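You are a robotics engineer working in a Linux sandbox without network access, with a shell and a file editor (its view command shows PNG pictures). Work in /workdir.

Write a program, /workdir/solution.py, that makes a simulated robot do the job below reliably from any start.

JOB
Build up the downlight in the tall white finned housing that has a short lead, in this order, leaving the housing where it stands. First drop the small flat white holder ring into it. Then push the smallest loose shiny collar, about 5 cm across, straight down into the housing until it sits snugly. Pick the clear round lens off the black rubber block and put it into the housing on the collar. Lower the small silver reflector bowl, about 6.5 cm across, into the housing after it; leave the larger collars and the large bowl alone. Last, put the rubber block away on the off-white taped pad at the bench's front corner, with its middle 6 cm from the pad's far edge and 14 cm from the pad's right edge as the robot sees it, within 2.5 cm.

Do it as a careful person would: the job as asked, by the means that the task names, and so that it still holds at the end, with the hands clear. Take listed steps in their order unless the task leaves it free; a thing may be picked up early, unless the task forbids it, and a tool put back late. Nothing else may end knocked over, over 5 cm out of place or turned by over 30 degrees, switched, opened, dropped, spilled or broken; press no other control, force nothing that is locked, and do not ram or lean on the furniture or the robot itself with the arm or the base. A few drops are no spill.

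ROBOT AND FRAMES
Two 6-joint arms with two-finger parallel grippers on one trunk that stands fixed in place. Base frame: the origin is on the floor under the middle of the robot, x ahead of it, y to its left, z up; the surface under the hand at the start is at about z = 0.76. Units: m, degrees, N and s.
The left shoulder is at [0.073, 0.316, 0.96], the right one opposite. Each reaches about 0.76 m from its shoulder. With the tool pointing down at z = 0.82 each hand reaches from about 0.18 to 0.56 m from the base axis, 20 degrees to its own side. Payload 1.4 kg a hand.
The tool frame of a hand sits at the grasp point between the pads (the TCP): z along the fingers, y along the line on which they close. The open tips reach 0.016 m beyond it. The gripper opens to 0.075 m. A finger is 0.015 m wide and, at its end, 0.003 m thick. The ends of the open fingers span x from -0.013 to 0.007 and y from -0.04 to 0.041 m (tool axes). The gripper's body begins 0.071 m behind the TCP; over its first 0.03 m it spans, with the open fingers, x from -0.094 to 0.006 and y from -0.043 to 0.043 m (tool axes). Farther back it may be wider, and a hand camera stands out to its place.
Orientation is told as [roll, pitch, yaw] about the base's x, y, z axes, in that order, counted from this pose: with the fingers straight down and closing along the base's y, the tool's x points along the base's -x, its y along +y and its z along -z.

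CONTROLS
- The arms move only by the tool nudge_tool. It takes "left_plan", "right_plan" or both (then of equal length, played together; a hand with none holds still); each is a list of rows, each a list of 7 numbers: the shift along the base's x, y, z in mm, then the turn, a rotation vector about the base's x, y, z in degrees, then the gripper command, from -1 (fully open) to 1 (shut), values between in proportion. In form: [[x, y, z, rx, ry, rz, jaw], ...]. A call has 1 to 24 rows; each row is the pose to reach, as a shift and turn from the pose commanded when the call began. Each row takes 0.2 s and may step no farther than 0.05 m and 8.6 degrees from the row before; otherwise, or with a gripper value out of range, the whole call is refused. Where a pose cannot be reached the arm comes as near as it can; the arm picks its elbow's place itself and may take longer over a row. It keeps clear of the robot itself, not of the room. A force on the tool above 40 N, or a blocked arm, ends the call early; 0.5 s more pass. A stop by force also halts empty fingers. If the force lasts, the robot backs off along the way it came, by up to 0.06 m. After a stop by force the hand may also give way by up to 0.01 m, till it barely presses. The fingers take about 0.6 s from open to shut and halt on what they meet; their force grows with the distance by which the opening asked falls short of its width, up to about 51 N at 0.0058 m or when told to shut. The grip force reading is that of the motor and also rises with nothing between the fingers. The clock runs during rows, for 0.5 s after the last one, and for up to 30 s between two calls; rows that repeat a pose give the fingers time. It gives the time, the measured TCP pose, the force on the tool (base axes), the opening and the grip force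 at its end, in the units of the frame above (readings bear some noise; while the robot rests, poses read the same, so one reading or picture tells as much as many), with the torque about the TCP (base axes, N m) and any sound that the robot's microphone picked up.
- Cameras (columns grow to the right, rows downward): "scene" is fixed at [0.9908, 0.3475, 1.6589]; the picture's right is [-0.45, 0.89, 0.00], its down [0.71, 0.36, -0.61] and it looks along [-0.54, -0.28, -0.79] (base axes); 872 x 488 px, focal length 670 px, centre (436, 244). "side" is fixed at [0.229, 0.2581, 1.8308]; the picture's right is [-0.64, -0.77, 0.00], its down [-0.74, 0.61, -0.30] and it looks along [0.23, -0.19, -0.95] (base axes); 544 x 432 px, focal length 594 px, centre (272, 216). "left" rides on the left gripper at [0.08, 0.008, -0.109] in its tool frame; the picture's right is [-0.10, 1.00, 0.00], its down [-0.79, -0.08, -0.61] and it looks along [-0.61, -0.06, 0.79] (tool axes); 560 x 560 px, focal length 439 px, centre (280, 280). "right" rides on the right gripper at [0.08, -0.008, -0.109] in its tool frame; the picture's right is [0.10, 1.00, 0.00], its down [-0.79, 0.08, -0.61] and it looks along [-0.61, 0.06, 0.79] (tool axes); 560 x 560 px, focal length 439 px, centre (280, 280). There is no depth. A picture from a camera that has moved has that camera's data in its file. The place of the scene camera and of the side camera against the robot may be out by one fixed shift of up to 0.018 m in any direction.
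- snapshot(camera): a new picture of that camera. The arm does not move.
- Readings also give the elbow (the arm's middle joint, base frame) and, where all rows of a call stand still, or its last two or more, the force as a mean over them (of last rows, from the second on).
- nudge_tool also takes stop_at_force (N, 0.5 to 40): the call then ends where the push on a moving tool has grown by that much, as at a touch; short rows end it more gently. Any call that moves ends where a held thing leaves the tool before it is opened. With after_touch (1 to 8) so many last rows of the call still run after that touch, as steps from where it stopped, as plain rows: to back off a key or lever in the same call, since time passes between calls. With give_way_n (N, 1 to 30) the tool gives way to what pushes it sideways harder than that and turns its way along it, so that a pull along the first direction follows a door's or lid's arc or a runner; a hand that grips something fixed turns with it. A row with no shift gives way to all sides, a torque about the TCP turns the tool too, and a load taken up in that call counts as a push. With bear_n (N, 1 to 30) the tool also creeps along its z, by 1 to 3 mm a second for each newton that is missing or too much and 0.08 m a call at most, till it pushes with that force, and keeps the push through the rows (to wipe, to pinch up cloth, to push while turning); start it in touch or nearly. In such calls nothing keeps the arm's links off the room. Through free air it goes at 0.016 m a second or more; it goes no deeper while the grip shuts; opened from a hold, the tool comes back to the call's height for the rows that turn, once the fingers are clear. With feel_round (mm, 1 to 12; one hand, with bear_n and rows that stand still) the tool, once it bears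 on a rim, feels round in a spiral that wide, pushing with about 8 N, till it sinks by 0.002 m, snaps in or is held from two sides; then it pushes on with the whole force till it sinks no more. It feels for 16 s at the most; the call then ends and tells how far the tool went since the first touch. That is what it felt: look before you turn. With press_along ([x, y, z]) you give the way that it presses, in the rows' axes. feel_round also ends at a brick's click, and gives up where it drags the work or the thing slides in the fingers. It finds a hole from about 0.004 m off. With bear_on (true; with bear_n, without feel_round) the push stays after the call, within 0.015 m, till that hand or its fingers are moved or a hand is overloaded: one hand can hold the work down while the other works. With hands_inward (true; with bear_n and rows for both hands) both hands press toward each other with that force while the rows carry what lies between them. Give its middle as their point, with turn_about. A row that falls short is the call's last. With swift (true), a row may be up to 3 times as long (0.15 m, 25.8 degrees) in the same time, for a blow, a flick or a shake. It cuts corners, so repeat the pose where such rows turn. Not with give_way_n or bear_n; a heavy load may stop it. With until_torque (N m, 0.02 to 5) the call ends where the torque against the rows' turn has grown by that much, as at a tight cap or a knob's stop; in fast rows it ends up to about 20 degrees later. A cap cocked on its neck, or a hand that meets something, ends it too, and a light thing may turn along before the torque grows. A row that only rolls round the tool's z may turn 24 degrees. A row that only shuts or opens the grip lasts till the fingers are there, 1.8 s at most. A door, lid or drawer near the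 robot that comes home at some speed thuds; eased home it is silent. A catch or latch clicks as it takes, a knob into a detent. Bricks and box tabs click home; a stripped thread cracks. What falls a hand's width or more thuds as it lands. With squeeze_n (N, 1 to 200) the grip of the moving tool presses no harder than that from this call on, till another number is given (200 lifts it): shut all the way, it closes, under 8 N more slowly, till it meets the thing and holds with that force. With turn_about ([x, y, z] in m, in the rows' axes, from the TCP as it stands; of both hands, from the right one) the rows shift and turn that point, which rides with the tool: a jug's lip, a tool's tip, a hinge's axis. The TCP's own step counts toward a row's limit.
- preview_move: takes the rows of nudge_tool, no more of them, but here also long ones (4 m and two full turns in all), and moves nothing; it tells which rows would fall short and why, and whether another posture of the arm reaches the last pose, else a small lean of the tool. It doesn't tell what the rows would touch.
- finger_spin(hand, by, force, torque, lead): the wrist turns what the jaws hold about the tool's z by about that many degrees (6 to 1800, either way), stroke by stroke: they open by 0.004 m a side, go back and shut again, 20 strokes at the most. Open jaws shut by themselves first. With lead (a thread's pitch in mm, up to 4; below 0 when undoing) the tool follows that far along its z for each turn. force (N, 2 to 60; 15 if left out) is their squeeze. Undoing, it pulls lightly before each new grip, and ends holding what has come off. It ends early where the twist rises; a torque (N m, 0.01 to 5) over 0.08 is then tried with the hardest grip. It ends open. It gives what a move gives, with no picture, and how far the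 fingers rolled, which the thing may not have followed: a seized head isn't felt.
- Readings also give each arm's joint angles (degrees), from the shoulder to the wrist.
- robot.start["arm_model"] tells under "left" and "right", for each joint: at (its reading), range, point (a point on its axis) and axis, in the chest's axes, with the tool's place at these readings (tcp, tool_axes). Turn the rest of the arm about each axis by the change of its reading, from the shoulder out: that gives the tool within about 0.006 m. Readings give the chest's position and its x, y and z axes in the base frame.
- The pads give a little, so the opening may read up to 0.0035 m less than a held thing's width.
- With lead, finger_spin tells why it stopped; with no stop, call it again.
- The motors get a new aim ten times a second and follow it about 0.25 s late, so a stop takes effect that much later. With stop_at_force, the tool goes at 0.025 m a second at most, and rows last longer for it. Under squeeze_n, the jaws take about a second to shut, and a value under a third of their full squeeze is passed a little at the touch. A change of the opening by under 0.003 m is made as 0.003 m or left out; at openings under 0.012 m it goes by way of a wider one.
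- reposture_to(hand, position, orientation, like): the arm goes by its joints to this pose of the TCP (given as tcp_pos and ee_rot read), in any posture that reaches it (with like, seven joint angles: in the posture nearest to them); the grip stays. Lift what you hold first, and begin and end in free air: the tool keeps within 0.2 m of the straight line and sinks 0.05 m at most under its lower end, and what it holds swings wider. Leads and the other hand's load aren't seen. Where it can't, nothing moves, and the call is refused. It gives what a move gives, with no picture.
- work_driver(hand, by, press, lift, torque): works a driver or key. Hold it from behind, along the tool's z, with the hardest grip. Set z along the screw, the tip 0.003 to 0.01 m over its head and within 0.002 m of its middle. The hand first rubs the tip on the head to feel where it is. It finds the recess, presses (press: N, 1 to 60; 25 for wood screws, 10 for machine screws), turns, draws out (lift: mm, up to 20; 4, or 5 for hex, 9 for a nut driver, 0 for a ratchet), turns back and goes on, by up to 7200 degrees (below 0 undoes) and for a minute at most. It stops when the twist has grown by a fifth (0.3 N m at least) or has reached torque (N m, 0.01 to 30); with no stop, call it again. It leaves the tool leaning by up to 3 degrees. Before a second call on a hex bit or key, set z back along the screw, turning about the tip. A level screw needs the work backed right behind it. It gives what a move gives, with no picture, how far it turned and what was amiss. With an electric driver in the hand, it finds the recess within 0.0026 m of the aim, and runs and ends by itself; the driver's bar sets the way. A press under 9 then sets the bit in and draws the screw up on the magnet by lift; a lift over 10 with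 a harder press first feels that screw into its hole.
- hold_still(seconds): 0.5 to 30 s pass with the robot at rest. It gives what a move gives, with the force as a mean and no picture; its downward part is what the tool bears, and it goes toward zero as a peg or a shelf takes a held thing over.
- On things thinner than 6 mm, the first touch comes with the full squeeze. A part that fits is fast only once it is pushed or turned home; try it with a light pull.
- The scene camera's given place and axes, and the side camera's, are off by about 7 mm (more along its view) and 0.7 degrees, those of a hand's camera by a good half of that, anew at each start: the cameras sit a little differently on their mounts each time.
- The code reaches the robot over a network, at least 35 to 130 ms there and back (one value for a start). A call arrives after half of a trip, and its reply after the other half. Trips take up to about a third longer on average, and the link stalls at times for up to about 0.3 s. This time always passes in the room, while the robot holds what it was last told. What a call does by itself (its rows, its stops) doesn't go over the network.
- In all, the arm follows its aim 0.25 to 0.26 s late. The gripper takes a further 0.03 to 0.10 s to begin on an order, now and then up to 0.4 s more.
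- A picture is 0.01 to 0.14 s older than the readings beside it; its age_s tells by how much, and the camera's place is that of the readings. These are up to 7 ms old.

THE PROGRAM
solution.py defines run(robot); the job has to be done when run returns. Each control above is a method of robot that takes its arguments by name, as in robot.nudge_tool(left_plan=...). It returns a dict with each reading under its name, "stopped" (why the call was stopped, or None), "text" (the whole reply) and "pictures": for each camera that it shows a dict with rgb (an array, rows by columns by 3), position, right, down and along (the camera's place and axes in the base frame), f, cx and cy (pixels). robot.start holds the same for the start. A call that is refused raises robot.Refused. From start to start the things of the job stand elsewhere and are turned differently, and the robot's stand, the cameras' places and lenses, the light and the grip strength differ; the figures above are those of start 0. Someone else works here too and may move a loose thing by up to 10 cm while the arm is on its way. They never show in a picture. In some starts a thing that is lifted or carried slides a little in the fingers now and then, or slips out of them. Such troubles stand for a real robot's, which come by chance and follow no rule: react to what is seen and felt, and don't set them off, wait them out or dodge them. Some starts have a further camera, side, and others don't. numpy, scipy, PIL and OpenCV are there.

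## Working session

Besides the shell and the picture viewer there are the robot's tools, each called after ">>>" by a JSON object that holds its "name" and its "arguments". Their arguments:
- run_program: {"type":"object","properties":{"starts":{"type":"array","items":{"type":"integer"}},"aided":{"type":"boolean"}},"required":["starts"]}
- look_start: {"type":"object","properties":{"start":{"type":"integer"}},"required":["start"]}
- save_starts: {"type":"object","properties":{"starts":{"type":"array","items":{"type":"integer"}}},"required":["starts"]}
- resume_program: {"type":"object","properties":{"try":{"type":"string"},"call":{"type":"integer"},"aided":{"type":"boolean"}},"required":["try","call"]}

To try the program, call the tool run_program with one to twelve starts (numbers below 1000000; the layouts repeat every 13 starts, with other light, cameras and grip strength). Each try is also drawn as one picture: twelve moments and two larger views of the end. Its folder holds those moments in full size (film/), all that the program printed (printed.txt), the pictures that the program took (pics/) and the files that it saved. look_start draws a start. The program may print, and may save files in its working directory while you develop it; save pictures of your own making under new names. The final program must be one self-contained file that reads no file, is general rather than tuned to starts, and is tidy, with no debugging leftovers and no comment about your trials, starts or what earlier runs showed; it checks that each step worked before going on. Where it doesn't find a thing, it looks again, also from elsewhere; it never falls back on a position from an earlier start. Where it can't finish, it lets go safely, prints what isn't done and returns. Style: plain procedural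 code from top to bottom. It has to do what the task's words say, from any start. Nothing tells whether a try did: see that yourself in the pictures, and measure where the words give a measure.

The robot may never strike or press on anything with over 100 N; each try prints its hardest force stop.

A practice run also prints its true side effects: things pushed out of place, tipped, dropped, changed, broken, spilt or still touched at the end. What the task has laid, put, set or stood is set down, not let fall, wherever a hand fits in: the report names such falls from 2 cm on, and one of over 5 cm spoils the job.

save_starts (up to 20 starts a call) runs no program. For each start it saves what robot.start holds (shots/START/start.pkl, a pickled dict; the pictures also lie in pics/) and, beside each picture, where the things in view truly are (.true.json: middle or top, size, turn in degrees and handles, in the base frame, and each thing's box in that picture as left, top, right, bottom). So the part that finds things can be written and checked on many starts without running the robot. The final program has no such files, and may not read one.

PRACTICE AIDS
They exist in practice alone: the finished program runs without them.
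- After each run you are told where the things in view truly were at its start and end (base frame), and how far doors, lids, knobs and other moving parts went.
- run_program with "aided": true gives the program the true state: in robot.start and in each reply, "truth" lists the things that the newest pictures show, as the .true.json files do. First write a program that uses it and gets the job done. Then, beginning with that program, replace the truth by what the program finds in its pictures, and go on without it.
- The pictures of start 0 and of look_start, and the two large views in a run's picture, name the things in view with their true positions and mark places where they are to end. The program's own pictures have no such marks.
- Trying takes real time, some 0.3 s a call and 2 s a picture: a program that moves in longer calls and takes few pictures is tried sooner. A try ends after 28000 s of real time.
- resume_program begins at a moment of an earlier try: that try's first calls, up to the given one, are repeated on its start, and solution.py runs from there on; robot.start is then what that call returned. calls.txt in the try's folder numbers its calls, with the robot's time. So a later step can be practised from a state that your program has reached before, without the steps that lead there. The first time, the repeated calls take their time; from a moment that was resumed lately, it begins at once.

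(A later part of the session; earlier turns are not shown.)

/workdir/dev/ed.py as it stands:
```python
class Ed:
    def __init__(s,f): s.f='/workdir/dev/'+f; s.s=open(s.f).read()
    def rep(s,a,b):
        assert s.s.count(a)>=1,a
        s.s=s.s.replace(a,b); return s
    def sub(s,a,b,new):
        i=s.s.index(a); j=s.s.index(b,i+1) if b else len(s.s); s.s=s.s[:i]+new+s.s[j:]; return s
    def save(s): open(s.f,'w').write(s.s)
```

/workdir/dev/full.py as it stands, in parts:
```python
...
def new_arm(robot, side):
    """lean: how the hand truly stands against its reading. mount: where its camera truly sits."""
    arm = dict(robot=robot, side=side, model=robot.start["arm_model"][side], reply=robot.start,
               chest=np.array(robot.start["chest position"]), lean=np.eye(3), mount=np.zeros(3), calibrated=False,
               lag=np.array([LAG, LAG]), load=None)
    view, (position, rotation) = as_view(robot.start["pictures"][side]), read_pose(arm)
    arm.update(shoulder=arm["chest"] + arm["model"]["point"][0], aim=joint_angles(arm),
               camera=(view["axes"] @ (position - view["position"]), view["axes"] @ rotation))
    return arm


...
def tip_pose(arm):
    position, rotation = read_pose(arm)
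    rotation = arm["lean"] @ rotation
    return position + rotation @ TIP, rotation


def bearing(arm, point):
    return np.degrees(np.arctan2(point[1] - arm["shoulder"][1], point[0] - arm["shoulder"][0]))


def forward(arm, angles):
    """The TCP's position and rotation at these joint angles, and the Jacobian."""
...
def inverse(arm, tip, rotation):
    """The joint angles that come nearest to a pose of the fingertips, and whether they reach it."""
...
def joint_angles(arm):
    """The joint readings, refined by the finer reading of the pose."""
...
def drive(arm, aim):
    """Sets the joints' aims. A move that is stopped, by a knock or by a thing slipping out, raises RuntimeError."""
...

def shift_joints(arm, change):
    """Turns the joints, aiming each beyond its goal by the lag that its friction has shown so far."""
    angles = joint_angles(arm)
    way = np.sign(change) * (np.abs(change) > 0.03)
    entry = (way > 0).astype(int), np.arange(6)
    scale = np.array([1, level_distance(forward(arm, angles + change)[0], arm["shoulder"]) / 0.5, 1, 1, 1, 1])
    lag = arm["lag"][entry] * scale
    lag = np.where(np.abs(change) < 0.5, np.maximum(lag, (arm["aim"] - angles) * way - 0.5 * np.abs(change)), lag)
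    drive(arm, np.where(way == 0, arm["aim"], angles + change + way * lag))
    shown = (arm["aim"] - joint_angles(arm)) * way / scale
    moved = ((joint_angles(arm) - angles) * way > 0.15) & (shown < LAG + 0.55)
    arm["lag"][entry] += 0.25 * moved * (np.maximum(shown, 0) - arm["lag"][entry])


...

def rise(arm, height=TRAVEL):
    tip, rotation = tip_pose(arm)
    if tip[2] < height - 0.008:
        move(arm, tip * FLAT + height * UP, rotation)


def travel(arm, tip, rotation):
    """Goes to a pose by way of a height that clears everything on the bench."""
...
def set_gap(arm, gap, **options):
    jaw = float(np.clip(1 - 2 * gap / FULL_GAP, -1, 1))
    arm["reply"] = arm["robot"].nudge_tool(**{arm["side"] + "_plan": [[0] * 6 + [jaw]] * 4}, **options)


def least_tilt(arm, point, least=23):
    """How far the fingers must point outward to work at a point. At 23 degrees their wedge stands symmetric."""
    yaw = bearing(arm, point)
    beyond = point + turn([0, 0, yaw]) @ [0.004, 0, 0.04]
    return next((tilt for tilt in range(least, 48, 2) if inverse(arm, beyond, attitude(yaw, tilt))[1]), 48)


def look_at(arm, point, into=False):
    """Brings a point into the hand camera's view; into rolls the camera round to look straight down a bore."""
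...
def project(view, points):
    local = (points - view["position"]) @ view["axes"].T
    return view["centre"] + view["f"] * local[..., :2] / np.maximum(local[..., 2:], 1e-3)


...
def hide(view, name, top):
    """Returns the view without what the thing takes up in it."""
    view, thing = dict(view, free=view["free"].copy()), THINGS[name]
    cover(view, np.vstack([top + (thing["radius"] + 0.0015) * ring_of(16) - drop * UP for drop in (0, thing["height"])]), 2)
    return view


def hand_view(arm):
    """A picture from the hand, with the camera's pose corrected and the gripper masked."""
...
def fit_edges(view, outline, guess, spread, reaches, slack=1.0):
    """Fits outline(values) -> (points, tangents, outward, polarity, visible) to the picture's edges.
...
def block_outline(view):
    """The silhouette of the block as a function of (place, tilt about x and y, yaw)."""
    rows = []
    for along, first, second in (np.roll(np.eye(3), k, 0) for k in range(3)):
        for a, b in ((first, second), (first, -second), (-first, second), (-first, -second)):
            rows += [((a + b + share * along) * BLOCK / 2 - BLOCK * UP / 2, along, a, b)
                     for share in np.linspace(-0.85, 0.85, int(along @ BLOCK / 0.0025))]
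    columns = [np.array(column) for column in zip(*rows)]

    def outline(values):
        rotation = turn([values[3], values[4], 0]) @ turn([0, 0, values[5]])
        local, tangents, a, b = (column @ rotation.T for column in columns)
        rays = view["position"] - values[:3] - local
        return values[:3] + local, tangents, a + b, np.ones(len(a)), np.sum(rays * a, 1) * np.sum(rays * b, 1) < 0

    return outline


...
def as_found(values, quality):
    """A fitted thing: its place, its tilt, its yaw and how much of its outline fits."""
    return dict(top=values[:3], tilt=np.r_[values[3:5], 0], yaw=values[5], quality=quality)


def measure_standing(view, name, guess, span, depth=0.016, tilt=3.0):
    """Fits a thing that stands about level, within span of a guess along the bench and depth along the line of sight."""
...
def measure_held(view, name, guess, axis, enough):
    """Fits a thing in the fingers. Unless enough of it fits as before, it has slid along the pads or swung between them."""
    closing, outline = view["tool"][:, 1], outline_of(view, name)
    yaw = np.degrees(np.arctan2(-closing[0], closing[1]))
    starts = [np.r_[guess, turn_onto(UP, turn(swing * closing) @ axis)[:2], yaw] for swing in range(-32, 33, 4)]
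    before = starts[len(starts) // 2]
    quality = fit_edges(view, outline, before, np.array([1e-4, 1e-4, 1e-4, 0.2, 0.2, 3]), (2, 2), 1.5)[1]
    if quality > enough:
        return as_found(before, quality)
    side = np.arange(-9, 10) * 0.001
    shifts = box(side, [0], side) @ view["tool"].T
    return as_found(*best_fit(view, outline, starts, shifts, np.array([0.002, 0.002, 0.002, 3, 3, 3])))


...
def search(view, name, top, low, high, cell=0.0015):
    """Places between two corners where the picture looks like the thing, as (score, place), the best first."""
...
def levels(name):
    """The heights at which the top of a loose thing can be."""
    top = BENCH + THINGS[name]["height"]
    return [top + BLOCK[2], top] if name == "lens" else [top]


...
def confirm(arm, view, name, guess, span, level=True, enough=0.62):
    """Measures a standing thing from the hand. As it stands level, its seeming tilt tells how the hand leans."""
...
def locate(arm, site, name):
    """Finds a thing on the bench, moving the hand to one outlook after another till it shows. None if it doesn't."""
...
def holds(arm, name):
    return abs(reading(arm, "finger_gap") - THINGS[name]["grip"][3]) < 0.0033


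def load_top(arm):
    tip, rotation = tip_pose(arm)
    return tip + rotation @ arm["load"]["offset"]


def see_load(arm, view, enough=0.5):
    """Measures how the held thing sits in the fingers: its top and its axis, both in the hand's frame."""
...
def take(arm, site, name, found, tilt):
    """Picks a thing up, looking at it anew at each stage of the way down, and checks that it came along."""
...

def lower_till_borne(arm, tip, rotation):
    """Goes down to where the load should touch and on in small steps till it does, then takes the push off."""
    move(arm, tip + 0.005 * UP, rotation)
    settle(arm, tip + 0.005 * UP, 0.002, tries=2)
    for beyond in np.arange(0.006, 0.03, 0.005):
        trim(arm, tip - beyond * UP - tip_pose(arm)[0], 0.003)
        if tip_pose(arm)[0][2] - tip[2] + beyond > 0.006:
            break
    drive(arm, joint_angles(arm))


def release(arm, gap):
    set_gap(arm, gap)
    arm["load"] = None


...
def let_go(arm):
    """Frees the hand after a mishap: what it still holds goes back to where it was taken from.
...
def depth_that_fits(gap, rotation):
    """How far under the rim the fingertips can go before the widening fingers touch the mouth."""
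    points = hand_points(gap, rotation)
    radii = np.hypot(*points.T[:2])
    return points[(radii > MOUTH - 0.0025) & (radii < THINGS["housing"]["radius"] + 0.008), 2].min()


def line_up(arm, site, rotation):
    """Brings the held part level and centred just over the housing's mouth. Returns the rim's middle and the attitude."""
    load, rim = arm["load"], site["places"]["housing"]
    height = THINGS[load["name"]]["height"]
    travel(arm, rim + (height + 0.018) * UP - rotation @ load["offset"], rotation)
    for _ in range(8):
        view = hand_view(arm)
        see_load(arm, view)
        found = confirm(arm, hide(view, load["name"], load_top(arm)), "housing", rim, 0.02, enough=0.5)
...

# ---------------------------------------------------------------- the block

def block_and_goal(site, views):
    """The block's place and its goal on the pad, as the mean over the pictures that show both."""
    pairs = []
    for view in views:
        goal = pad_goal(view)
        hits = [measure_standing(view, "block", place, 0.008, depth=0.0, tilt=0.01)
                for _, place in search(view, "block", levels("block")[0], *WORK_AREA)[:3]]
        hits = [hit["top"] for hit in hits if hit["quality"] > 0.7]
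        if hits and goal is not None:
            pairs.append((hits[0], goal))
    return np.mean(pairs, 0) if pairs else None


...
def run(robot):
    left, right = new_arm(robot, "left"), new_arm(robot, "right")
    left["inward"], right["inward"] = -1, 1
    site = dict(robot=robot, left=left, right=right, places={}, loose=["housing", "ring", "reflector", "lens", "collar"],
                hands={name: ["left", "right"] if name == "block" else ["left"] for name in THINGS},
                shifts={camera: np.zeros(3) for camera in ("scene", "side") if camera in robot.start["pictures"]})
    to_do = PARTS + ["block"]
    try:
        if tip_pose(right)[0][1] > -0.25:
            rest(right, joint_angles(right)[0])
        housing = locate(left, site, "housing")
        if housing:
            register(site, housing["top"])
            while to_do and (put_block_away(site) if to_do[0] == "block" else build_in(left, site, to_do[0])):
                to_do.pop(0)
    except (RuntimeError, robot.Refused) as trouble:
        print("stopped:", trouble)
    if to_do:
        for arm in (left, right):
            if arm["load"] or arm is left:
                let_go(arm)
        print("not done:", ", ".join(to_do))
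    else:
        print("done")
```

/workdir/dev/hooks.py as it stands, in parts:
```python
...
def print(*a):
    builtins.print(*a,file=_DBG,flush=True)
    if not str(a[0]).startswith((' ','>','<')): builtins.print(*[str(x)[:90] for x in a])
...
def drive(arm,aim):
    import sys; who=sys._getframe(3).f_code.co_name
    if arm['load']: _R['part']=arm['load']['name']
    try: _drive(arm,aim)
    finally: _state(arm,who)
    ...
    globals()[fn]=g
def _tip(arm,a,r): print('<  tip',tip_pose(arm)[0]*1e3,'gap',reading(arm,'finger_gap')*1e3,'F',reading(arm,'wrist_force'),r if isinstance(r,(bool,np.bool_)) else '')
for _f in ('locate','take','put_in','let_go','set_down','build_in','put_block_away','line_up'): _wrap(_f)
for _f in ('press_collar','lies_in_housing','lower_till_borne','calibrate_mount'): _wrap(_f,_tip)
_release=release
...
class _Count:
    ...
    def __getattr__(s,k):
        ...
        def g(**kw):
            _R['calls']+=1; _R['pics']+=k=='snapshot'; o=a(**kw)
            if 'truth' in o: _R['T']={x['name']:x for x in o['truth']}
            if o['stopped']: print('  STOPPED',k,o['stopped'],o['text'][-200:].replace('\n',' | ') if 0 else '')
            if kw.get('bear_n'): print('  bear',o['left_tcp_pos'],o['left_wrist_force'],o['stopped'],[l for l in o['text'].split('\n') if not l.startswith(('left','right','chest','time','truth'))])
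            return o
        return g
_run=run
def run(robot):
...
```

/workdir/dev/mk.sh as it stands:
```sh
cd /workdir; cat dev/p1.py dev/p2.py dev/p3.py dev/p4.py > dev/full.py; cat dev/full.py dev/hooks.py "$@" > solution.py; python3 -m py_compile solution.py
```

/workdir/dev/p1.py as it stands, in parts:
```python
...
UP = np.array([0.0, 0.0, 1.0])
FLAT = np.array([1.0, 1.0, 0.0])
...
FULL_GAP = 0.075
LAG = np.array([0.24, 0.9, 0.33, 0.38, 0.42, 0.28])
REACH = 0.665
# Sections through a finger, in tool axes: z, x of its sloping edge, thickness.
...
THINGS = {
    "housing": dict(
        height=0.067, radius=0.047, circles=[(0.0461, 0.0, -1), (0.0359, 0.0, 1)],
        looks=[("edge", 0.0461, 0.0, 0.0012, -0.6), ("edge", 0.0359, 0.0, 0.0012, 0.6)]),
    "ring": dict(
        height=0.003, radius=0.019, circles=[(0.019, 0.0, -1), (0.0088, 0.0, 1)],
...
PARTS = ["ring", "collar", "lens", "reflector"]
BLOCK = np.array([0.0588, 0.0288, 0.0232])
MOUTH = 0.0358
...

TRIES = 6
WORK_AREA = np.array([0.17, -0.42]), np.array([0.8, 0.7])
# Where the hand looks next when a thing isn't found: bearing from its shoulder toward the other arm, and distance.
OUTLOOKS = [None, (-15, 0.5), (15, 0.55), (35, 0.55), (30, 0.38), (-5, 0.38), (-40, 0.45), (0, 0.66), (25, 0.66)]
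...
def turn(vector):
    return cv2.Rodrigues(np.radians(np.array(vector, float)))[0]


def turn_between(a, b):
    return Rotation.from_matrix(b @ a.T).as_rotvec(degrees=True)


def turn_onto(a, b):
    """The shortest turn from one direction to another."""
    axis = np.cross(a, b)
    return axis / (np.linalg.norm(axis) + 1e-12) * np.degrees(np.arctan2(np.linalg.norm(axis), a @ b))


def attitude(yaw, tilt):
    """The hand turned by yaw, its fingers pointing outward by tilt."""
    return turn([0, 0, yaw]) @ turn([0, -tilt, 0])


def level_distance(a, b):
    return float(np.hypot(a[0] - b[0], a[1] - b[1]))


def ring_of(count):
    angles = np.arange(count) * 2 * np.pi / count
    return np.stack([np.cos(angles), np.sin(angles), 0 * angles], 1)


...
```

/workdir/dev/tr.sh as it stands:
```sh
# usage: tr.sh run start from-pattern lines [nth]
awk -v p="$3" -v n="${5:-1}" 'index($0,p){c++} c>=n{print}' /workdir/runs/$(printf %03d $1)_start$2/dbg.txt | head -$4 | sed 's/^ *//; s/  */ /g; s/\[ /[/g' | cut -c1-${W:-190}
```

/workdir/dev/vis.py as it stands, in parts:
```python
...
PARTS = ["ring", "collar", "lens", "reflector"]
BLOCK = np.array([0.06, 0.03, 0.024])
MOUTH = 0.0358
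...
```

```bash
cd /workdir; cp dev/p2.py dev/p2_v2.py; cp dev/p3.py dev/p3_v2.py; cp dev/p4.py dev/p4_v2.py; python3 - <<'E'
import sys; sys.path.insert(0,'dev')
from ed import Ed
e=Ed('p1.py')
e.rep('BLOCK = np.array([0.0588, 0.0288, 0.0232])','BLOCK = np.array([0.06, 0.03, 0.024])')
e.rep('''LAG = np.array([0.24, 0.9, 0.33, 0.38, 0.42, 0.28])
''','''# For each joint: degrees by which it trails its aim, degrees lost when a short move reverses, and N m per degree.
LAG = np.array([0.24, 0.9, 0.33, 0.38, 0.42, 0.28])
PLAY = np.array([0.0, 0.0, 0.0, 0.2, 0.65, 0.0])
STIFFNESS = np.array([1.4, 1.4, 1.4, 0.175, 0.175, 0.175])
''')
e.save()

e=Ed('p2.py')
e.rep('lag=np.array([LAG, LAG]), load=None)','lag=np.array([LAG, LAG]), way=np.zeros(6), load=None)')
e.sub('def shift_joints','def rise','''def shift_joints(arm, change, fine=False):
    """Turns the joints, aiming each beyond its goal by the lag that its friction has shown so far.

    In a fine move the wrist's joints, which follow closely, just have their aims shifted.
    """
    angles = joint_angles(arm)
    way = np.sign(change) * (np.abs(change) > 0.03)
    entry = (way > 0).astype(int), np.arange(6)
    scale = np.array([1, level_distance(forward(arm, angles + change)[0], arm["shoulder"]) / 0.5, 1, 1, 1, 1])
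    aim = np.where(fine & (PLAY > 0), arm["aim"] + change + PLAY * (way - arm["way"]) / 2,
                   angles + change + way * arm["lag"][entry] * scale)
    drive(arm, np.where(way == 0, arm["aim"], aim))
    shown = (arm["aim"] - joint_angles(arm)) * way / scale
    moved = ((joint_angles(arm) - angles) * way > 0.3) & (shown < LAG + 0.55)
    arm["lag"][entry] += 0.25 * moved * (np.maximum(shown, 0) - arm["lag"][entry])
    arm["way"] = np.where(way == 0, arm["way"], way)


def move(arm, tip, rotation):
    shift_joints(arm, inverse(arm, tip, rotation)[0] - joint_angles(arm))


def relax(arm):
    """Takes off any push by aiming the joints at where they are."""
    drive(arm, joint_angles(arm))
    arm["way"] = np.zeros(6)


def levers(arm):
    """How far the fingertips go for a radian of each joint."""
    position, _, jacobian = forward(arm, joint_angles(arm))
    return jacobian[:3] + np.cross(jacobian[3:].T, tip_pose(arm)[0] - position).T


def trim(arm, miss):
    """A short move by the wrist alone. The shoulder joins in only where the height is to change."""
    lever, joints, change = levers(arm), [3, 4, 1] if miss[2] else [3, 4], np.zeros(6)
    change[joints] = np.linalg.solve(lever[:len(joints), joints], miss[:len(joints)])
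    change *= np.abs(change) * np.linalg.norm(lever, axis=0) > 0.0004
    shift_joints(arm, np.degrees(change), fine=True)


def settle(arm, tip, within, tries=4):
    """Trims the fingertips' place. Returns how far they stay above it, as they do when something bears them."""
    for _ in range(tries):
        miss = tip - tip_pose(arm)[0]
        miss[2] *= abs(miss[2]) > 0.002
        if np.linalg.norm(miss) < within:
            break
        trim(arm, miss)
    return tip_pose(arm)[0][2] - tip[2]


def push_down(arm, force):
    """Aims the soft joints so that their torques add up to a push straight down at the fingertips."""
    torques = -force * levers(arm)[2]
    drive(arm, joint_angles(arm) + torques / STIFFNESS + np.sign(torques) * np.minimum(LAG, np.abs(torques)))


''')
e.save()

e=Ed('p3.py')
e.rep('rows += [((a + b + share * along) * BLOCK / 2 - BLOCK * UP / 2, along, a, b)','rows += [((a + b + share * along) * (BLOCK - 0.001) / 2 - BLOCK * UP / 2, along, a, b)')
e.sub('    starts = [np.r_[guess, turn_onto(UP','    quality = fit_edges(view, outline, before','''    sight = (view["position"] - guess) / np.linalg.norm(view["position"] - guess)
    axes = [turn(swing * closing) @ axis for swing in range(-28, 29, 4)]
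    before, *starts = (np.r_[guess, turn_onto(UP, a)[:2], yaw] for a in [axis] + [a for a in axes if a @ sight > 0.25])
''')
e.rep('if quality > enough:\n        return as_found(before, quality)','if quality > enough or not starts:\n        return as_found(before, quality)')
e.save()

e=Ed('p4.py')
e.sub('def lower_till_borne','def release','''def lower_till_borne(arm, tip, rotation):
    """Goes down to where the load should touch and on in small steps till it does, then takes the push off."""
    move(arm, tip + 0.005 * UP, rotation)
    settle(arm, tip + 0.005 * UP, 0.002, tries=2)
    for beyond in np.arange(0.006, 0.03, 0.005):
        trim(arm, tip - beyond * UP - tip_pose(arm)[0])
        if tip_pose(arm)[0][2] - tip[2] + beyond > 0.006:
            break
    relax(arm)


''')
e.sub('def line_up','# ---------------------------------------------------------------- the block','''def waist(arm):
    """Where the held part is widest: the middle of its lowest circle."""
    load = arm["load"]
    return load_top(arm) + min(height for _, height, _ in THINGS[load["name"]]["circles"]) * tip_pose(arm)[1] @ load["axis"]


def see_rim(arm, site, view, span):
    """Measures the housing's rim past what the hand holds. Returns whether it showed."""
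    view = hide(view, arm["load"]["name"], load_top(arm)) if arm["load"] else view
    found = confirm(arm, view, "housing", site["places"]["housing"], span, enough=0.5)
    if found:
        site["places"]["housing"] = found["top"]
    return bool(found)


def line_up(arm, site, within):
    """Brings the held part level and centred just over the housing's mouth."""
    load, rotation = arm["load"], None
    height = THINGS[load["name"]]["height"]
    for _ in range(12):
        if rotation is None:
            rim = site["places"]["housing"]
            rotation = usual = attitude(bearing(arm, rim), least_tilt(arm, rim, load["tilt"]))
            travel(arm, rim + (height + 0.016) * UP - rotation @ load["offset"], rotation)
        view = hand_view(arm)
        see_load(arm, view)
        if not see_rim(arm, site, view, 0.02):
            if not locate(arm, site, "housing"):
                raise RuntimeError("the housing is not to be seen")
            rotation = None
            continue
        tip, facing = tip_pose(arm)
        rim, righting = site["places"]["housing"], turn_onto(facing @ load["axis"], UP)
        miss = (rim - waist(arm)) * FLAT + (rim[2] + height + 0.005 - load_top(arm)[2]) * UP
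        righted, askew = turn(righting) @ facing, np.linalg.norm(righting) / (2 if height < 0.01 else 1)
        if askew > 4 and np.linalg.norm(turn_between(usual, righted)) < 25 and inverse(arm, tip + 0.01 * UP, righted)[1]:
            rotation = righted
            move(arm, rim + (height + 0.01) * UP - rotation @ load["offset"], rotation)
        elif askew > 8:
            raise RuntimeError(f"the {load['name']} hangs askew")
        elif np.linalg.norm(miss) > 0.009:
            move(arm, tip + miss, rotation)
        elif abs(miss[2]) > 0.004:
            trim(arm, miss)
        elif np.hypot(*miss[:2]) > within:
            trim(arm, miss * FLAT)
        else:
            return
    raise RuntimeError(f"the {load['name']} would not line up with the housing")


def sink_loose(arm, site, aside):
    """Takes a part with play down to its seat, or as far as the fingers fit, and centres it there by the camera."""
    load, (tip, rotation) = arm["load"], tip_pose(arm)
    thing = THINGS[load["name"]]
    depth = min(thing["seat"] + (rotation @ load["offset"])[2], depth_that_fits(thing["loosen"], rotation))
    move(arm, tip * FLAT + (site["places"]["housing"][2] - depth + 0.003) * UP, rotation)
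    for attempt in range(9):
        if not see_rim(arm, site, hand_view(arm), 0.008):
            return False
        rim = site["places"]["housing"]
        miss, above = (rim + aside - waist(arm)) * FLAT, tip_pose(arm)[0][2] - rim[2] + depth
        if not -0.002 < above < 0.004 + 0.0005 * attempt:
            trim(arm, miss - above * UP)
        elif np.linalg.norm(miss) > 0.001 + 0.0002 * attempt:
            trim(arm, miss)
        else:
            return True
    return False


def sink_close(arm, site):
    """Takes a part that barely fits through the mouth and down till it is borne. Returns whether that is at its seat."""
    load, (tip, rotation) = arm["load"], tip_pose(arm)
    thing, over_rim = THINGS[load["name"]], load_top(arm)[2] - site["places"]["housing"][2]
    inside, seat = tip - (over_rim - thing["height"] + 0.009) * UP, tip - (over_rim + thing["seat"]) * UP
    trim(arm, inside - tip)
    if settle(arm, inside, 0.003, tries=2) > 0.005:
        return False
    lower_till_borne(arm, seat, tip_pose(arm)[1])
    return tip_pose(arm)[0][2] - seat[2] < 0.008


def put_in(arm, site, name):
    """Takes the held part down into the housing, lets it go there and draws the fingers out."""
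    for _ in range(5):
        line_up(arm, site, 0.001 if name == "reflector" else 0.0025)
        if sink_close(arm, site) if name == "reflector" else sink_loose(arm, site, site["aside"] * (name == "collar")):
            if not holds(arm, name):
                raise RuntimeError(f"the {name} is no longer in the fingers")
            release(arm, THINGS[name]["loosen"])
            if name in ("ring", "collar"):
                set_gap(arm, 0.0)
            rise(arm, site["places"]["housing"][2] + 0.015)
            return
    raise RuntimeError(f"the {name} would not go into the housing")


def press_collar(arm, site, aside):
    """Pushes the collar straight down with the shut fingertips, as long as they stay on its top."""
    rim = site["places"]["housing"]
    rotation = attitude(bearing(arm, rim), least_tilt(arm, rim))
    travel(arm, rim + 0.012 * UP, rotation)
    for height, span in ((0.008, 0.02), (0.003, 0.008)):
        if not see_rim(arm, site, hand_view(arm), span):
            raise RuntimeError("the housing is not to be seen")
        top = site["places"]["housing"] + aside - THINGS["collar"]["seat"] * UP
        if height > 0.005:
            move(arm, top + height * UP, rotation)
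        settle(arm, top + height * UP, 0.0015, tries=3)
    for force in PUSHES:
        push_down(arm, force)
        if np.linalg.norm(tip_pose(arm)[0] - top) > 0.012:
            break
    relax(arm)
    rise(arm, rim[2] + 0.015)


def look_inside(arm, site, name):
    """Looks down into the housing. Returns how far off the middle the part lies on its seat; None if it doesn't lie there."""
    for _ in range(2):
        look_at(arm, site["places"]["housing"], into=True)
        view = hand_view(arm)
        housing = measure_standing(view, "housing", site["places"]["housing"], 0.035)
        if housing["quality"] > 0.5:
            break
        if not locate(arm, site, "housing"):
            raise RuntimeError("the housing is not to be seen")
    axis = turn(housing["tilt"]) @ UP
    mouth = np.zeros_like(view["free"])
    cv2.fillConvexPoly(mouth, project(view, housing["top"] + MOUTH * ring_of(36)).astype(np.int32), 1)
    view["free"] &= mouth
    seat = housing["top"] - THINGS[name]["seat"] * axis
    part = measure_standing(view, name, seat, 0.009, depth=0.004)
    aside = turn(-housing["tilt"]) @ (part["top"] - seat)
    return aside * FLAT if part["quality"] > 0.45 and abs(aside[2]) < 0.007 else None


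def build_in(arm, site, name):
    """Gets one part into the housing, starting over after a miss or a slip. Returns whether it lies there."""
    for _ in range(TRIES):
        try:
            found = locate(arm, site, name)
            if not found:
                return False
            tilt = max(least_tilt(arm, site["places"]["housing"]), least_tilt(arm, found["top"]))
            take(arm, site, name, found, tilt)
            site["places"].pop(name)
            put_in(arm, site, name)
        except (RuntimeError, arm["robot"].Refused) as trouble:
            print(f"{name}: {trouble}")
            lost_at = let_go(arm)
            if lost_at is None or level_distance(lost_at, site["places"]["housing"]) > 0.06:
                continue
        aside = look_inside(arm, site, name)
        if aside is not None and name == "collar":
            set_gap(arm, 0.0)
            press_collar(arm, site, aside)
            aside = look_inside(arm, site, name)
        if aside is not None:
            site["aside"] = aside * min(1.0, 0.002 / (np.linalg.norm(aside) + 1e-9))
            site["loose"].remove(name)
            return True
    return False


''')
e.rep('''for _, place in search(view, "block", levels("block")[0], *WORK_AREA)[:3]]
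        hits = [hit["top"] for hit in hits if hit["quality"] > 0.7]
        if hits and goal is not None:
            pairs.append((hits[0], goal))''','''for _, place in search(view, "block", levels("block")[0], *WORK_AREA)[:4]]
        best = max(hits, key=lambda hit: hit["quality"], default=dict(quality=0))
        if best["quality"] > 0.65 and goal is not None:
            pairs.append((best["top"], goal))''')
e.rep('''site = dict(robot=robot, left=left, right=right, places={},''','''site = dict(robot=robot, left=left, right=right, places={}, aside=np.zeros(3),''')
e.save()
e=Ed('p1.py'); e.rep('TRIES = 6\n','TRIES = 6\nPUSHES = (4, 10, 16, 22, 28, 34)\n').save()
e=Ed('hooks.py')
e.rep("'put_block_away','line_up')","'put_block_away','line_up','sink_loose','sink_close')")
e.rep("'lies_in_housing'","'look_inside'")
e.rep("r if isinstance(r,(bool,np.bool_)) else '')","r if r is None or isinstance(r,(bool,np.bool_)) else r*1e3)")
e.rep("""            if kw.get('bear_n'):""","""            for l in o['text'].split('\\n'):
                if 'sound' in l.lower() or 'click' in l or 'thud' in l: print('  SOUND',l[:150])
            if kw.get('bear_n'):""")
e.rep("import sys; who=sys._getframe(3).f_code.co_name","import sys; who=sys._getframe(2).f_code.co_name+'<'+sys._getframe(3).f_code.co_name")
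e.save()
E
sh dev/mk.sh; python3 -m pyflakes dev/full.py 2>&1 | head
```

```text
python3.13: No module named pyflakes
```

>>> {"name": "run_program", "arguments": {"starts": [6,0], "aided": true}}

```text
start 6: the program ran to its end; ended at 461 s after 528 calls; force stops 0; side effects: none; picture: runs/025_start6/film.png
truly, at the start (base frame, m): holder ring middle [0.515, 0.127, 0.762], turned 3.0 degrees; downlight housing middle [0.593, 0.011, 0.794], turned -10.0 degrees; reflector collar middle [0.41, -0.06, 0.774], turned -90.0 degrees; first housing mouth top [0.593, 0.011, 0.775], turned -2.0 degrees; lens middle [0.39, 0.04, 0.785], turned -90.0 degrees; reflector middle [0.43, 0.14, 0.776], turned -90.0 degrees; rubber block middle [0.39, 0.04, 0.772], turned -90.0 degrees; taped work pad top [0.384, -0.282, 0.762], turned -90.0 degrees; large reflector collar middle [0.418, 0.602, 0.78], turned -22.0 degrees; tissue paper middle [0.36, 0.256, 0.762], its own corners [[0.351, 0.253, 0.764], [0.356, 0.247, 0.76], [0.369, 0.258, 0.76], [0.363, 0.265, 0.76]], 100% lying open; right torque collar middle [0.375, -0.405, 0.971], turned to 60.0 degrees (shut 0.0, open 200.0); tissue paper middle [0.313, -0.315, 0.762], its own corners [[0.274, -0.296, 0.762], [0.295, -0.355, 0.762], [0.353, -0.333, 0.762], [0.332, -0.275, 0.762]], 100% lying open; electric screwdriver middle [0.376, -0.405, 1.085], turned -60.0 degrees; right driver bit middle [0.374, -0.405, 0.917], turned to -0.0 degrees (shut 0.0, open 360.0); right start lever middle [0.388, -0.426, 1.057], turned to -0.0 degrees (shut 0.0, open 4.0); large reflector collar middle [0.562, 0.483, 0.78], turned -28.0 degrees
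truly, at the end (base frame, m): downlight housing middle [0.593, 0.012, 0.794], turned -7.0 degrees; reflector collar middle [0.592, 0.011, 0.79], turned -79.0 degrees; first housing mouth top [0.593, 0.012, 0.775], turned 1.0 degrees; lens middle [0.593, 0.01, 0.805], turned -123.0 degrees; reflector middle [0.593, 0.009, 0.802], turned -81.0 degrees; rubber block middle [0.39, 0.04, 0.772], turned -90.0 degrees; taped work pad top [0.384, -0.282, 0.762], turned -90.0 degrees; tissue paper middle [0.36, 0.256, 0.762], its own corners [[0.351, 0.253, 0.764], [0.356, 0.247, 0.76], [0.369, 0.258, 0.76], [0.363, 0.265, 0.76]], 100% lying open; downlight lead middle [0.584, -0.037, 0.764]; lead connector middle [0.561, -0.068, 0.763], turned -41.0 degrees; electric screwdriver middle [0.376, -0.405, 1.085], turned -60.0 degrees; right torque collar middle [0.375, -0.405, 0.971], turned to 60.0 degrees (shut 0.0, open 200.0); right start lever middle [0.388, -0.426, 1.057], turned to -0.0 degrees (shut 0.0, open 4.0); right driver bit middle [0.374, -0.405, 0.917], turned to -0.0 degrees (shut 0.0, open 360.0); screw middle [0.59, -0.165, 0.762], turned 105.0 degrees; screw middle [0.588, -0.17, 0.764], turned -65.0 degrees
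truly, parts that move: right torque collar turns from 0 (shut) to 200 (open) degrees: 60 at the start, 60 to 60 on the way, 60 at the end; right driver bit turns from 0 (shut) to 360 (open) degrees: -0 at the start, -0 to -0 on the way, -0 at the end; right start lever turns from 0 (shut) to 4 (open) degrees: -0 at the start, -0 to -0 on the way, -0 at the end; first housing left screw turns from 1800 (shut) to 0 (open) degrees: -0 at the start, -0 to -0 on the way, -0 at the end
reflector: the reflector would not line up with the housing
reflector: the reflector would not line up with the housing
reflector: the reflector hangs askew
reflector: the reflector would not go into the housing
not done: reflector, block
calls 528 pics 180 real 483 s cpu 36

start 0: the program ran to its end; ended at 88 s after 104 calls; force stops 0; side effects: none; picture: runs/025_start0/film.png
truly, at the start (base frame, m): holder ring middle [0.568, 0.358, 0.762], turned 149.0 degrees; downlight housing middle [0.655, 0.204, 0.794], turned -23.0 degrees; reflector collar middle [0.46, 0.14, 0.774], turned -90.0 degrees; first housing mouth top [0.655, 0.204, 0.775], turned -15.0 degrees; lens middle [0.44, 0.24, 0.785], turned -90.0 degrees; reflector middle [0.48, 0.34, 0.776], turned -90.0 degrees; rubber block middle [0.44, 0.24, 0.772], turned -90.0 degrees; taped work pad top [0.434, -0.082, 0.762], turned -90.0 degrees; right driver bit middle [0.425, -0.205, 0.917], turned to -0.0 degrees (shut 0.0, open 360.0); right torque collar middle [0.425, -0.205, 0.971], turned to 60.0 degrees (shut 0.0, open 200.0); tape roll middle [0.549, -0.268, 0.786], turned -90.0 degrees; right start lever middle [0.438, -0.226, 1.057], turned to -0.0 degrees (shut 0.0, open 4.0); tissue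 paper middle [0.364, -0.115, 0.762], its own corners [[0.324, -0.096, 0.762], [0.345, -0.155, 0.762], [0.403, -0.133, 0.762], [0.382, -0.075, 0.762]], 100% lying open; LED test bulb middle [0.467, -0.401, 0.69], turned 0.0 degrees; electric screwdriver middle [0.426, -0.205, 1.085], turned -60.0 degrees; right direction switch middle [0.404, -0.218, 1.143], slid to -0.0 (shut 0.0, open 0.01)
truly, at the end (base frame, m): holder ring middle [0.652, 0.205, 0.778], turned 136.0 degrees; downlight housing middle [0.655, 0.204, 0.794], turned -22.0 degrees; reflector collar middle [0.66, 0.204, 0.792], turned -82.0 degrees; first housing mouth top [0.655, 0.204, 0.775], turned -14.0 degrees; lens middle [0.44, 0.24, 0.785], turned -90.0 degrees; reflector middle [0.48, 0.34, 0.776], turned -90.0 degrees; rubber block middle [0.44, 0.24, 0.772], turned -90.0 degrees; taped work pad top [0.434, -0.082, 0.762], turned -90.0 degrees; right driver bit middle [0.425, -0.205, 0.917], turned to -0.0 degrees (shut 0.0, open 360.0); downlight lead middle [0.634, 0.159, 0.764]; right torque collar middle [0.425, -0.205, 0.971], turned to 60.0 degrees (shut 0.0, open 200.0); lead connector middle [0.604, 0.133, 0.763], turned -53.0 degrees; tape roll middle [0.549, -0.268, 0.786], turned -90.0 degrees; right start lever middle [0.438, -0.226, 1.057], turned to -0.0 degrees (shut 0.0, open 4.0); screw bag middle [0.722, 0.039, 0.784]; tissue paper middle [0.364, -0.115, 0.762], its own corners [[0.324, -0.096, 0.762], [0.345, -0.155, 0.762], [0.403, -0.133, 0.762], [0.382, -0.075, 0.762]], 100% lying open
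truly, parts that move: right driver bit turns from 0 (shut) to 360 (open) degrees: -0 at the start, -0 to -0 on the way, -0 at the end; right torque collar turns from 0 (shut) to 200 (open) degrees: 60 at the start, 60 to 60 on the way, 60 at the end; right start lever turns from 0 (shut) to 4 (open) degrees: -0 at the start, -0 to -0 on the way, -0 at the end; right direction switch slides from 0 (shut) to 10 (open) mm: -0 at the start, -0 to -0 on the way, -0 at the end
stopped: stopped (left hand): the arm was blocked (hand on something outside); the commanded pose i
not done: collar, lens, reflector, block
calls 104 pics 33 real 98 s cpu 8
```

```bash
cd /workdir; sh dev/tr.sh 25 0 "put_in ['ring']" 130 | cut -c1-170
```

```text
> put_in ['ring'] t=18.2 call=24
> line_up [0.0025] t=18.2 call=24
. 25 move<rise tip [564.5 359.5 883.2] F [-4.9 -0.8 -1.7] gap 37.0/12 H [655 204 794] t0 rin-H [-89 154] bot 878 t0
. 26 move<travel tip [592.3 306.5 879.6] F [-8.3 0. -1.2] gap 37.0/12 H [655 204 794] t0 rin-H [-61 103] bot 875 t1
. 27 move<travel tip [622. 254.2 876. ] F [-8.4 0.6 -1.6] gap 37.0/12 H [655 204 794] t0 rin-H [-32 51] bot 871 t1
. 28 move<travel tip [651.1 202. 873.9] F [-15.8 2.4 -2.2] gap 37.0/12 H [655 204 794] t0 rin-H [-3 0] bot 869 t1
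. 29 move<travel tip [648.7 202.1 838.2] F [8.8 -1.4 0.3] gap 37.0/12 H [655 204 794] t0 rin-H [-5 1] bot 831 t2
[5] see_load ring [651.5 201. 840.1] d [0. 0. 0.] tilt [0.4 -0. ] q 0.95 err [1.5 -4. 6.1]
[6] confirm housing [654.4 201.2 833.9] d [-0.1 0.2 6.9] tilt [-0.7 -0.4] q 0.97 err [-0.6 -2.8 6.9]
. 31 trim<line_up tip [650.9 202.3 840.5] F [-3.7 1. -2. ] gap 37.0/12 H [655 204 794] t0 rin-H [-3 1] bot 834 t1
[7] see_load ring [653.6 201.2 842.4] d [0. 0. 0.] tilt [1.1 -0.1] q 0.74 err [1.6 -3.8 5.4]
[8] confirm housing [654. 201.7 833.4] d [-0.3 0.2 -0.3] tilt [-0. 0.] q 0.97 err [-1. -2.3 6.4]
> sink_loose [] t=23.8 call=32
. 33 move<sink_loose tip [652.5 201.8 817. ] F [3.3 -0.4 2.6] gap 37.0/12 H [655 204 794] t0 rin-H [-1 1] bot 811 t1
[9] confirm housing [651.5 201.7 832.2] d [-2.5 0. -1.2] tilt [-0.3 -0.9] q 0.74 err [-3.5 -2.3 5.2]
. 35 trim<sink_loose tip [647.5 203.7 809.6] F [-3.9 1.3 0.3] gap 37.0/12 H [655 204 794] t0 rin-H [-6 1] bot 804 t2
[10] confirm housing [652. 202. 832.3] d [0.5 0.3 0.2] tilt [0. -0.3] q 0.89 err [-3. -2. 5.3]
. 37 trim<sink_loose tip [647. 202.7 812.2] F [8.1 -2.1 -0.6] gap 37.0/12 H [655 204 794] t0 rin-H [-6 1] bot 805 t2
[11] confirm housing [652.6 202.6 833.4] d [0.6 0.5 1.1] tilt [0. 0.] q 0.84 err [-2.4 -1.4 6.4]
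. 39 trim<sink_loose tip [651.6 202.9 813.6] F [7.9 -0.8 -0.7] gap 37.0/11 H [655 204 794] t0 rin-H [-2 1] bot 807 t2
[12] confirm housing [652.4 202.4 833.4] d [-0.2 -0.2 0. ] tilt [0. 0.] q 0.71 err [-2.6 -1.6 6.4]
. 41 trim<sink_loose tip [650.1 203.8 813.4] F [12.9 -1.5 -1.2] gap 37.0/12 H [655 204 794] t0 rin-H [-3 2] bot 806 t2
[13] confirm housing [652.4 202.5 833.3] d [0. 0.1 -0.1] tilt [0.1 -0.1] q 0.76 err [-2.6 -1.5 6.3]
release ring top [652.9 202.7 815.3] off [2.8 -1.1 1.9]
TRUE [('ring', [0.652, 0.206, 0.808], 2, [0.806, 0.81]), ('housing', [0.655, 0.204, 0.794], 0, [0.76, 0.828])]
. 43 gap>41.0 tip [648.7 203.9 813. ] F [3.2 -1.2 -1.5] gap 41.0/0 H [655 204 794] t0 rin-H [-4 2] bot 776 t0
TRUE [('ring', [0.651, 0.206, 0.778], 0, [0.776, 0.779]), ('housing', [0.655, 0.204, 0.794], 0, [0.76, 0.828])]
. 44 gap>0.0 tip [648.6 204.1 813.3] F [5.3 -0.9 -1.2] gap 0.0/10 H [655 204 794] t0 rin-H [-4 2] bot 776 t0
. 45 move<rise tip [648.6 204.1 847.3] F [1. -0.5 -2.6] gap 0.0/10 H [655 204 794] t0 rin-H [-4 2] bot 776 t0
> look_inside ['ring'] t=34.5 call=45
. 46 move<rise tip [650.6 203.6 876.3] F [-7.2 0.7 -0.6] gap 0.0/9 H [655 204 794] t0 rin-H [-4 2] bot 776 t0
. 47 move<travel tip [666.2 212.2 901.4] F [-11.9 1.2 -1.9] gap 0.0/10 H [655 204 794] t0 rin-H [-4 2] bot 776 t0
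. 48 move<travel tip [681.2 217.8 935.1] F [5. -0.3 0.3] gap 0.0/10 H [655 204 794] t0 rin-H [-4 2] bot 776 t0
[14] look_inside housing [647.3 201.9 828.8] d [-5.1 -0.6 -4.6] tilt [-0.3 2.1] q 0.94 err [-7.7 -2.1 1.8]
[15] look_inside ring [641.6 203.8 780.7] d [-3.9 2.1 0.9] tilt [-0.3 0.3] q 0.99 err [-9.4 -2.2 1.7]
< tip [681.2 217.8 935.1] gap 0.0 F [5. -0.3 0.3] [-3.9 2.1 0. ]
> build_in ['collar'] t=37.6 call=49
> locate ['collar'] t=37.6 call=49
. 52 move<travel tip [596.4 196.3 929.8] F [0.6 0. -0.1] gap 0.0/10 H [655 204 794] t0 rin-H [-4 2] bot 776 t0
. 53 move<travel tip [512.2 169.6 935.2] F [12.9 -0.8 3.7] gap 0.0/10 H [655 204 794] t0 rin-H [-4 2] bot 776 t0
. 54 move<travel tip [427.8 145.8 937.4] F [2.2 -1.8 1.3] gap 0.0/9 H [655 204 794] t0 rin-H [-4 2] bot 776 t0
[16] confirm collar [454.9 138.7 787.8] d [0.4 -0.3 -0.2] tilt [-0.4 1.1] q 0.87 err [-5.1 -1.3 -0.2]
> take ['collar', 31] t=42.3 call=55
. 56 gap>66.0 tip [427.3 147.4 936.8] F [2.2 -1.5 -0.2] gap 65.9/0 H [655 204 794] t0 rin-H [-4 2] bot 776 t0
. 57 move<travel tip [458.9 139.6 874.9] F [6. -3.6 -0.3] gap 65.9/0 H [655 204 794] t0 rin-H [-4 2] bot 776 t0
. 58 move<travel tip [456.8 139.7 823.2] F [0.8 -0.8 1.8] gap 65.9/0 H [655 204 794] t0 rin-H [-4 2] bot 776 t0
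[17] confirm collar [456.6 139. 792.5] d [-1.4 -0.8 4.3] tilt [-0. 1.9] q 0.90 err [-3.4 -1. 4.5]
. 60 move<take tip [455.2 139.8 800.8] F [-5.3 2.3 0.6] gap 65.9/0 H [655 204 794] t0 rin-H [-4 2] bot 776 t0
. 61 trim<settle tip [460.9 136.9 804.6] F [2.8 -2. -2.6] gap 65.9/0 H [655 204 794] t0 rin-H [-4 2] bot 776 t0
. 62 trim<settle tip [460.2 139.3 805.5] F [2.9 -1.3 -2.8] gap 65.9/0 H [655 204 794] t0 rin-H [-4 2] bot 776 t0
. 63 trim<settle tip [459.2 138.8 805.1] F [-0.9 0.3 -2.9] gap 65.9/0 H [655 204 794] t0 rin-H [-4 2] bot 776 t0
[18] confirm collar [458.1 138.9 793.1] d [-0. -0.1 0.5] tilt [-0.2 -0.2] q 0.89 err [-1.9 -1.1 5.1]
. 65 move<take tip [458.2 139.1 773.7] F [-1.6 -1.6 3.3] gap 65.9/0 H [655 204 794] t0 rin-H [-4 2] bot 776 t0
. 66 gap>0.0 tip [455.8 139.4 771.3] F [-1.6 -0.3 1.2] gap 50.5/12 H [655 204 794] t0 rin-H [-4 2] bot 776 t0
. 67 move<take tip [456.2 138.8 791.8] F [2.5 -0.3 -2.4] gap 50.5/12 H [655 204 794] t0 col-H [-192 -65] bot 779 t0
[19] see_load collar [457.8 138.1 813.7] d [-0.5 -0.3 0.1] tilt [0.4 -0.2] q 0.81 err [-5.2 -0.9 6.7]
> put_in ['collar'] t=53.8 call=68
> line_up [0.0025] t=53.8 call=68
. 69 move<rise tip [458. 137.8 879.3] F [-1.8 0.5 -1.6] gap 50.5/12 H [655 204 794] t0 col-H [-190 -67] bot 867 t1
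. 70 move<travel tip [522.3 159.4 877.4] F [-8.4 2.1 -0.6] gap 50.5/11 H [655 204 794] t0 col-H [-125 -45] bot 865 t2
. 71 move<travel tip [588.1 180.3 875.7] F [-10.3 1.3 -1.3] gap 50.5/12 H [655 204 794] t0 col-H [-60 -25] bot 863 t2
. 72 move<travel tip [654.4 200.5 872.9] F [-14.4 2.4 -2. ] gap 50.5/12 H [655 204 794] t0 col-H [6 -5] bot 859 t2
. 73 move<travel tip [652.3 200.8 846.3] F [14.8 -2.2 0.2] gap 50.5/12 H [655 204 794] t0 col-H [4 -4] bot 831 t2
[20] see_load collar [653.5 200.5 868.3] d [0. 0. 0.] tilt [0.1 -1.6] q 0.58 err [-4.5 0.5 9.3]
[21] confirm housing [655. 204.2 834.1] d [0.5 3.2 7.1] tilt [0.3 -0.5] q 0.95 err [-0. 0.2 7.1]
. 75 trim<line_up tip [652.6 205.6 846.6] F [8.4 -0.9 -0.4] gap 50.5/12 H [655 204 794] t0 col-H [4 1] bot 832 t2
[22] see_load collar [653.8 205. 868.5] d [0. 0. 0.] tilt [0.9 -1.2] q 0.55 err [-5.2 0. 8.5]
[23] confirm housing [654.5 204.5 833.4] d [-0.2 0.5 -0.6] tilt [0. 0.1] q 0.91 err [-0.5 0.5 6.4]
> sink_loose [] t=59.6 call=76
. 77 move<sink_loose tip [652.7 205.5 828. ] F [0.7 -0.2 2.6] gap 50.5/12 H [655 204 794] t0 col-H [5 1] bot 815 t2
[24] confirm housing [654.2 203.8 832.3] d [-0.3 -0.7 -1. ] tilt [-0. 0.2] q 0.80 err [-0.8 -0.2 5.3]
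. 79 trim<sink_loose tip [650.1 205.2 824.7] F [-0.5 0.5 -1. ] gap 50.5/12 H [655 204 794] t0 col-H [2 1] bot 811 t1
[25] confirm housing [652.5 204. 832.2] d [-1.8 0.2 -0.1] tilt [-0.4 -1.2] q 0.80 err [-2.5 0. 5.2]
release collar top [651.7 204.7 846.5] off [1.9 -0.6 21.9]
TRUE [('collar', [0.657, 0.205, 0.826], 1, [0.811, 0.841]), ('housing', [0.655, 0.204, 0.794], 0, [0.76, 0.828])]
. 81 gap>55.2 tip [649.7 204.7 824.3] F [-1.1 0. 1.3] gap 55.6/0 H [655 204 794] t0 col-H [3 0] bot 775 t5
TRUE [('collar', [0.658, 0.204, 0.792], 5, [0.775, 0.809]), ('housing', [0.655, 0.204, 0.794], 0, [0.76, 0.828])]
. 82 gap>0.0 tip [648.8 205.2 821.1] F [-0.2 -0.8 0.9] gap 0.0/10 H [655 204 794] t0 col-H [3 0] bot 775 t5
. 83 move<rise tip [648.3 205.3 844.9] F [-3.2 -0.5 -2.2] gap 0.0/10 H [655 204 794] t0 col-H [3 0] bot 775 t5
> look_inside ['collar'] t=68.4 call=83
. 84 move<rise tip [652.3 204.1 882.3] F [-0.9 -0.9 1. ] gap 0.0/10 H [655 204 794] t0 col-H [3 0] bot 775 t5
. 85 move<travel tip [665.2 213.1 898.9] F [-10.5 0.6 -2. ] gap 0.0/9 H [655 204 794] t0 col-H [3 0] bot 775 t5
. 86 move<travel tip [681.1 218.9 934.1] F [11.1 -0.2 3.6] gap 0.0/9 H [655 204 794] t0 col-H [3 0] bot 775 t5
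[26] look_inside housing [646.1 202.8 826.6] d [-6.2 -1.3 -5.5] tilt [-0. 2.4] q 0.96 err [-8.9 -1.2 -0.4]
[27] look_inside collar [649.7 202.8 804.3] d [4.6 0. 1.7] tilt [1.5 6.4] q 0.91 err [-8.3 -1.2 1.3]
< tip [681.1 218.9 934.1] gap 0.0 F [11.1 -0.2 3.6] [4.5 0. 0. ]
. 88 gap>0.0 tip [679.7 219.5 930.4] F [8.8 -1. 3.6] gap 0.0/10 H [655 204 794] t0 col-H [3 0] bot 775 t5
> press_collar [] t=73.0 call=88
. 89 move<travel tip [669.2 212.2 906.3] F [-11.9 1. -1.3] gap 0.0/10 H [655 204 794] t0 col-H [3 0] bot 775 t5
. 90 move<travel tip [655.8 202.6 881.4] F [11.8 -1.7 1.6] gap 0.0/10 H [655 204 794] t0 col-H [3 0] bot 775 t5
. 91 move<travel tip [652.2 204.9 844. ] F [15.2 -2.6 0.4] gap 0.0/10 H [655 204 794] t0 col-H [3 0] bot 775 t5
[28] confirm housing [654.4 203.7 834.7] d [2.1 -0.4 2.6] tilt [0.4 0.8] q 0.98 err [-0.6 -0.3 7.7]
. 93 move<press_collar tip [659.2 202.9 818.2] F [-7.9 0.8 0.9] gap 0.0/10 H [655 204 794] t0 col-H [3 0] bot 775 t5
[29] confirm housing [653.7 201.5 832.5] d [-1. -2.1 -2.3] tilt [0. 0.3] q 0.94 err [-1.3 -2.5 5.5]
. 95 trim<settle tip [659.3 201.4 813.5] F [2.4 -0.1 1. ] gap 0.0/9 H [655 204 794] t0 col-H [3 0] bot 775 t5
. 96 trim<settle tip [658.1 201.4 812.1] F [1.3 -0.6 0.8] gap 0.0/10 H [655 204 794] t0 col-H [3 0] bot 775 t5
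. 97 press_collar<g tip [656.8 202.7 809.6] F [0.3 0.4 4.5] gap 0.0/9 H [655 204 794] t0 col-H [3 0] bot 775 t4
. 98 press_collar<g tip [655.7 201.4 807.1] F [-2.9 0.6 10.5] gap 0.0/10 H [655 204 794] t0 col-H [3 0] bot 775 t4
. 99 press_collar<g tip [654.2 201.9 804.2] F [3.5 -0.2 19. ] gap 0.0/10 H [655 204 794] t0 col-H [3 0] bot 775 t4
. 100 press_collar<g tip [651.7 202.6 800.2] F [3. -0.5 21.9] gap 0.0/10 H [655 204 794] t0 col-H [3 0] bot 775 t4
STOPPED reposture_to stopped (left hand): the arm was blocked (hand on something outside); the commanded pose is now the measured one 
. 101 press_collar<g tip [661.8 200.9 811.6] F [-12.1 1.9 1.2] gap 0.0/10 H [655 204 794] t0 col-H [7 -1] bot 775 t5
< raised press_collar RuntimeError('stopped (left hand): the arm was blocked (hand on something outside); the commanded pose is now the measured one')
< raised build_in RuntimeError('stopped (left hand): the arm was blocked (hand on something outside); the commanded pose is now the measured one')
stopped: stopped (left hand): the arm was blocked (hand on something outside); the commanded pose is now the measured one
> let_go [] t=82.9 call=101
. 103 move<rise tip [658.6 202. 867.9] F [-11.6 1.5 -1.3] gap 0.0/10 H [655 204 794] t0 col-H [5 0] bot 775 t5
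. 104 gap>75.0 tip [655.3 202.3 858.5] F [6.9 0.2 -0.7] gap 75.1/0 H [655 204 794] t0 col-H [5 0] bot 775 t5
not done: collar, lens, reflector, block
calls 104 pics 33 real 98 s cpu 8
```

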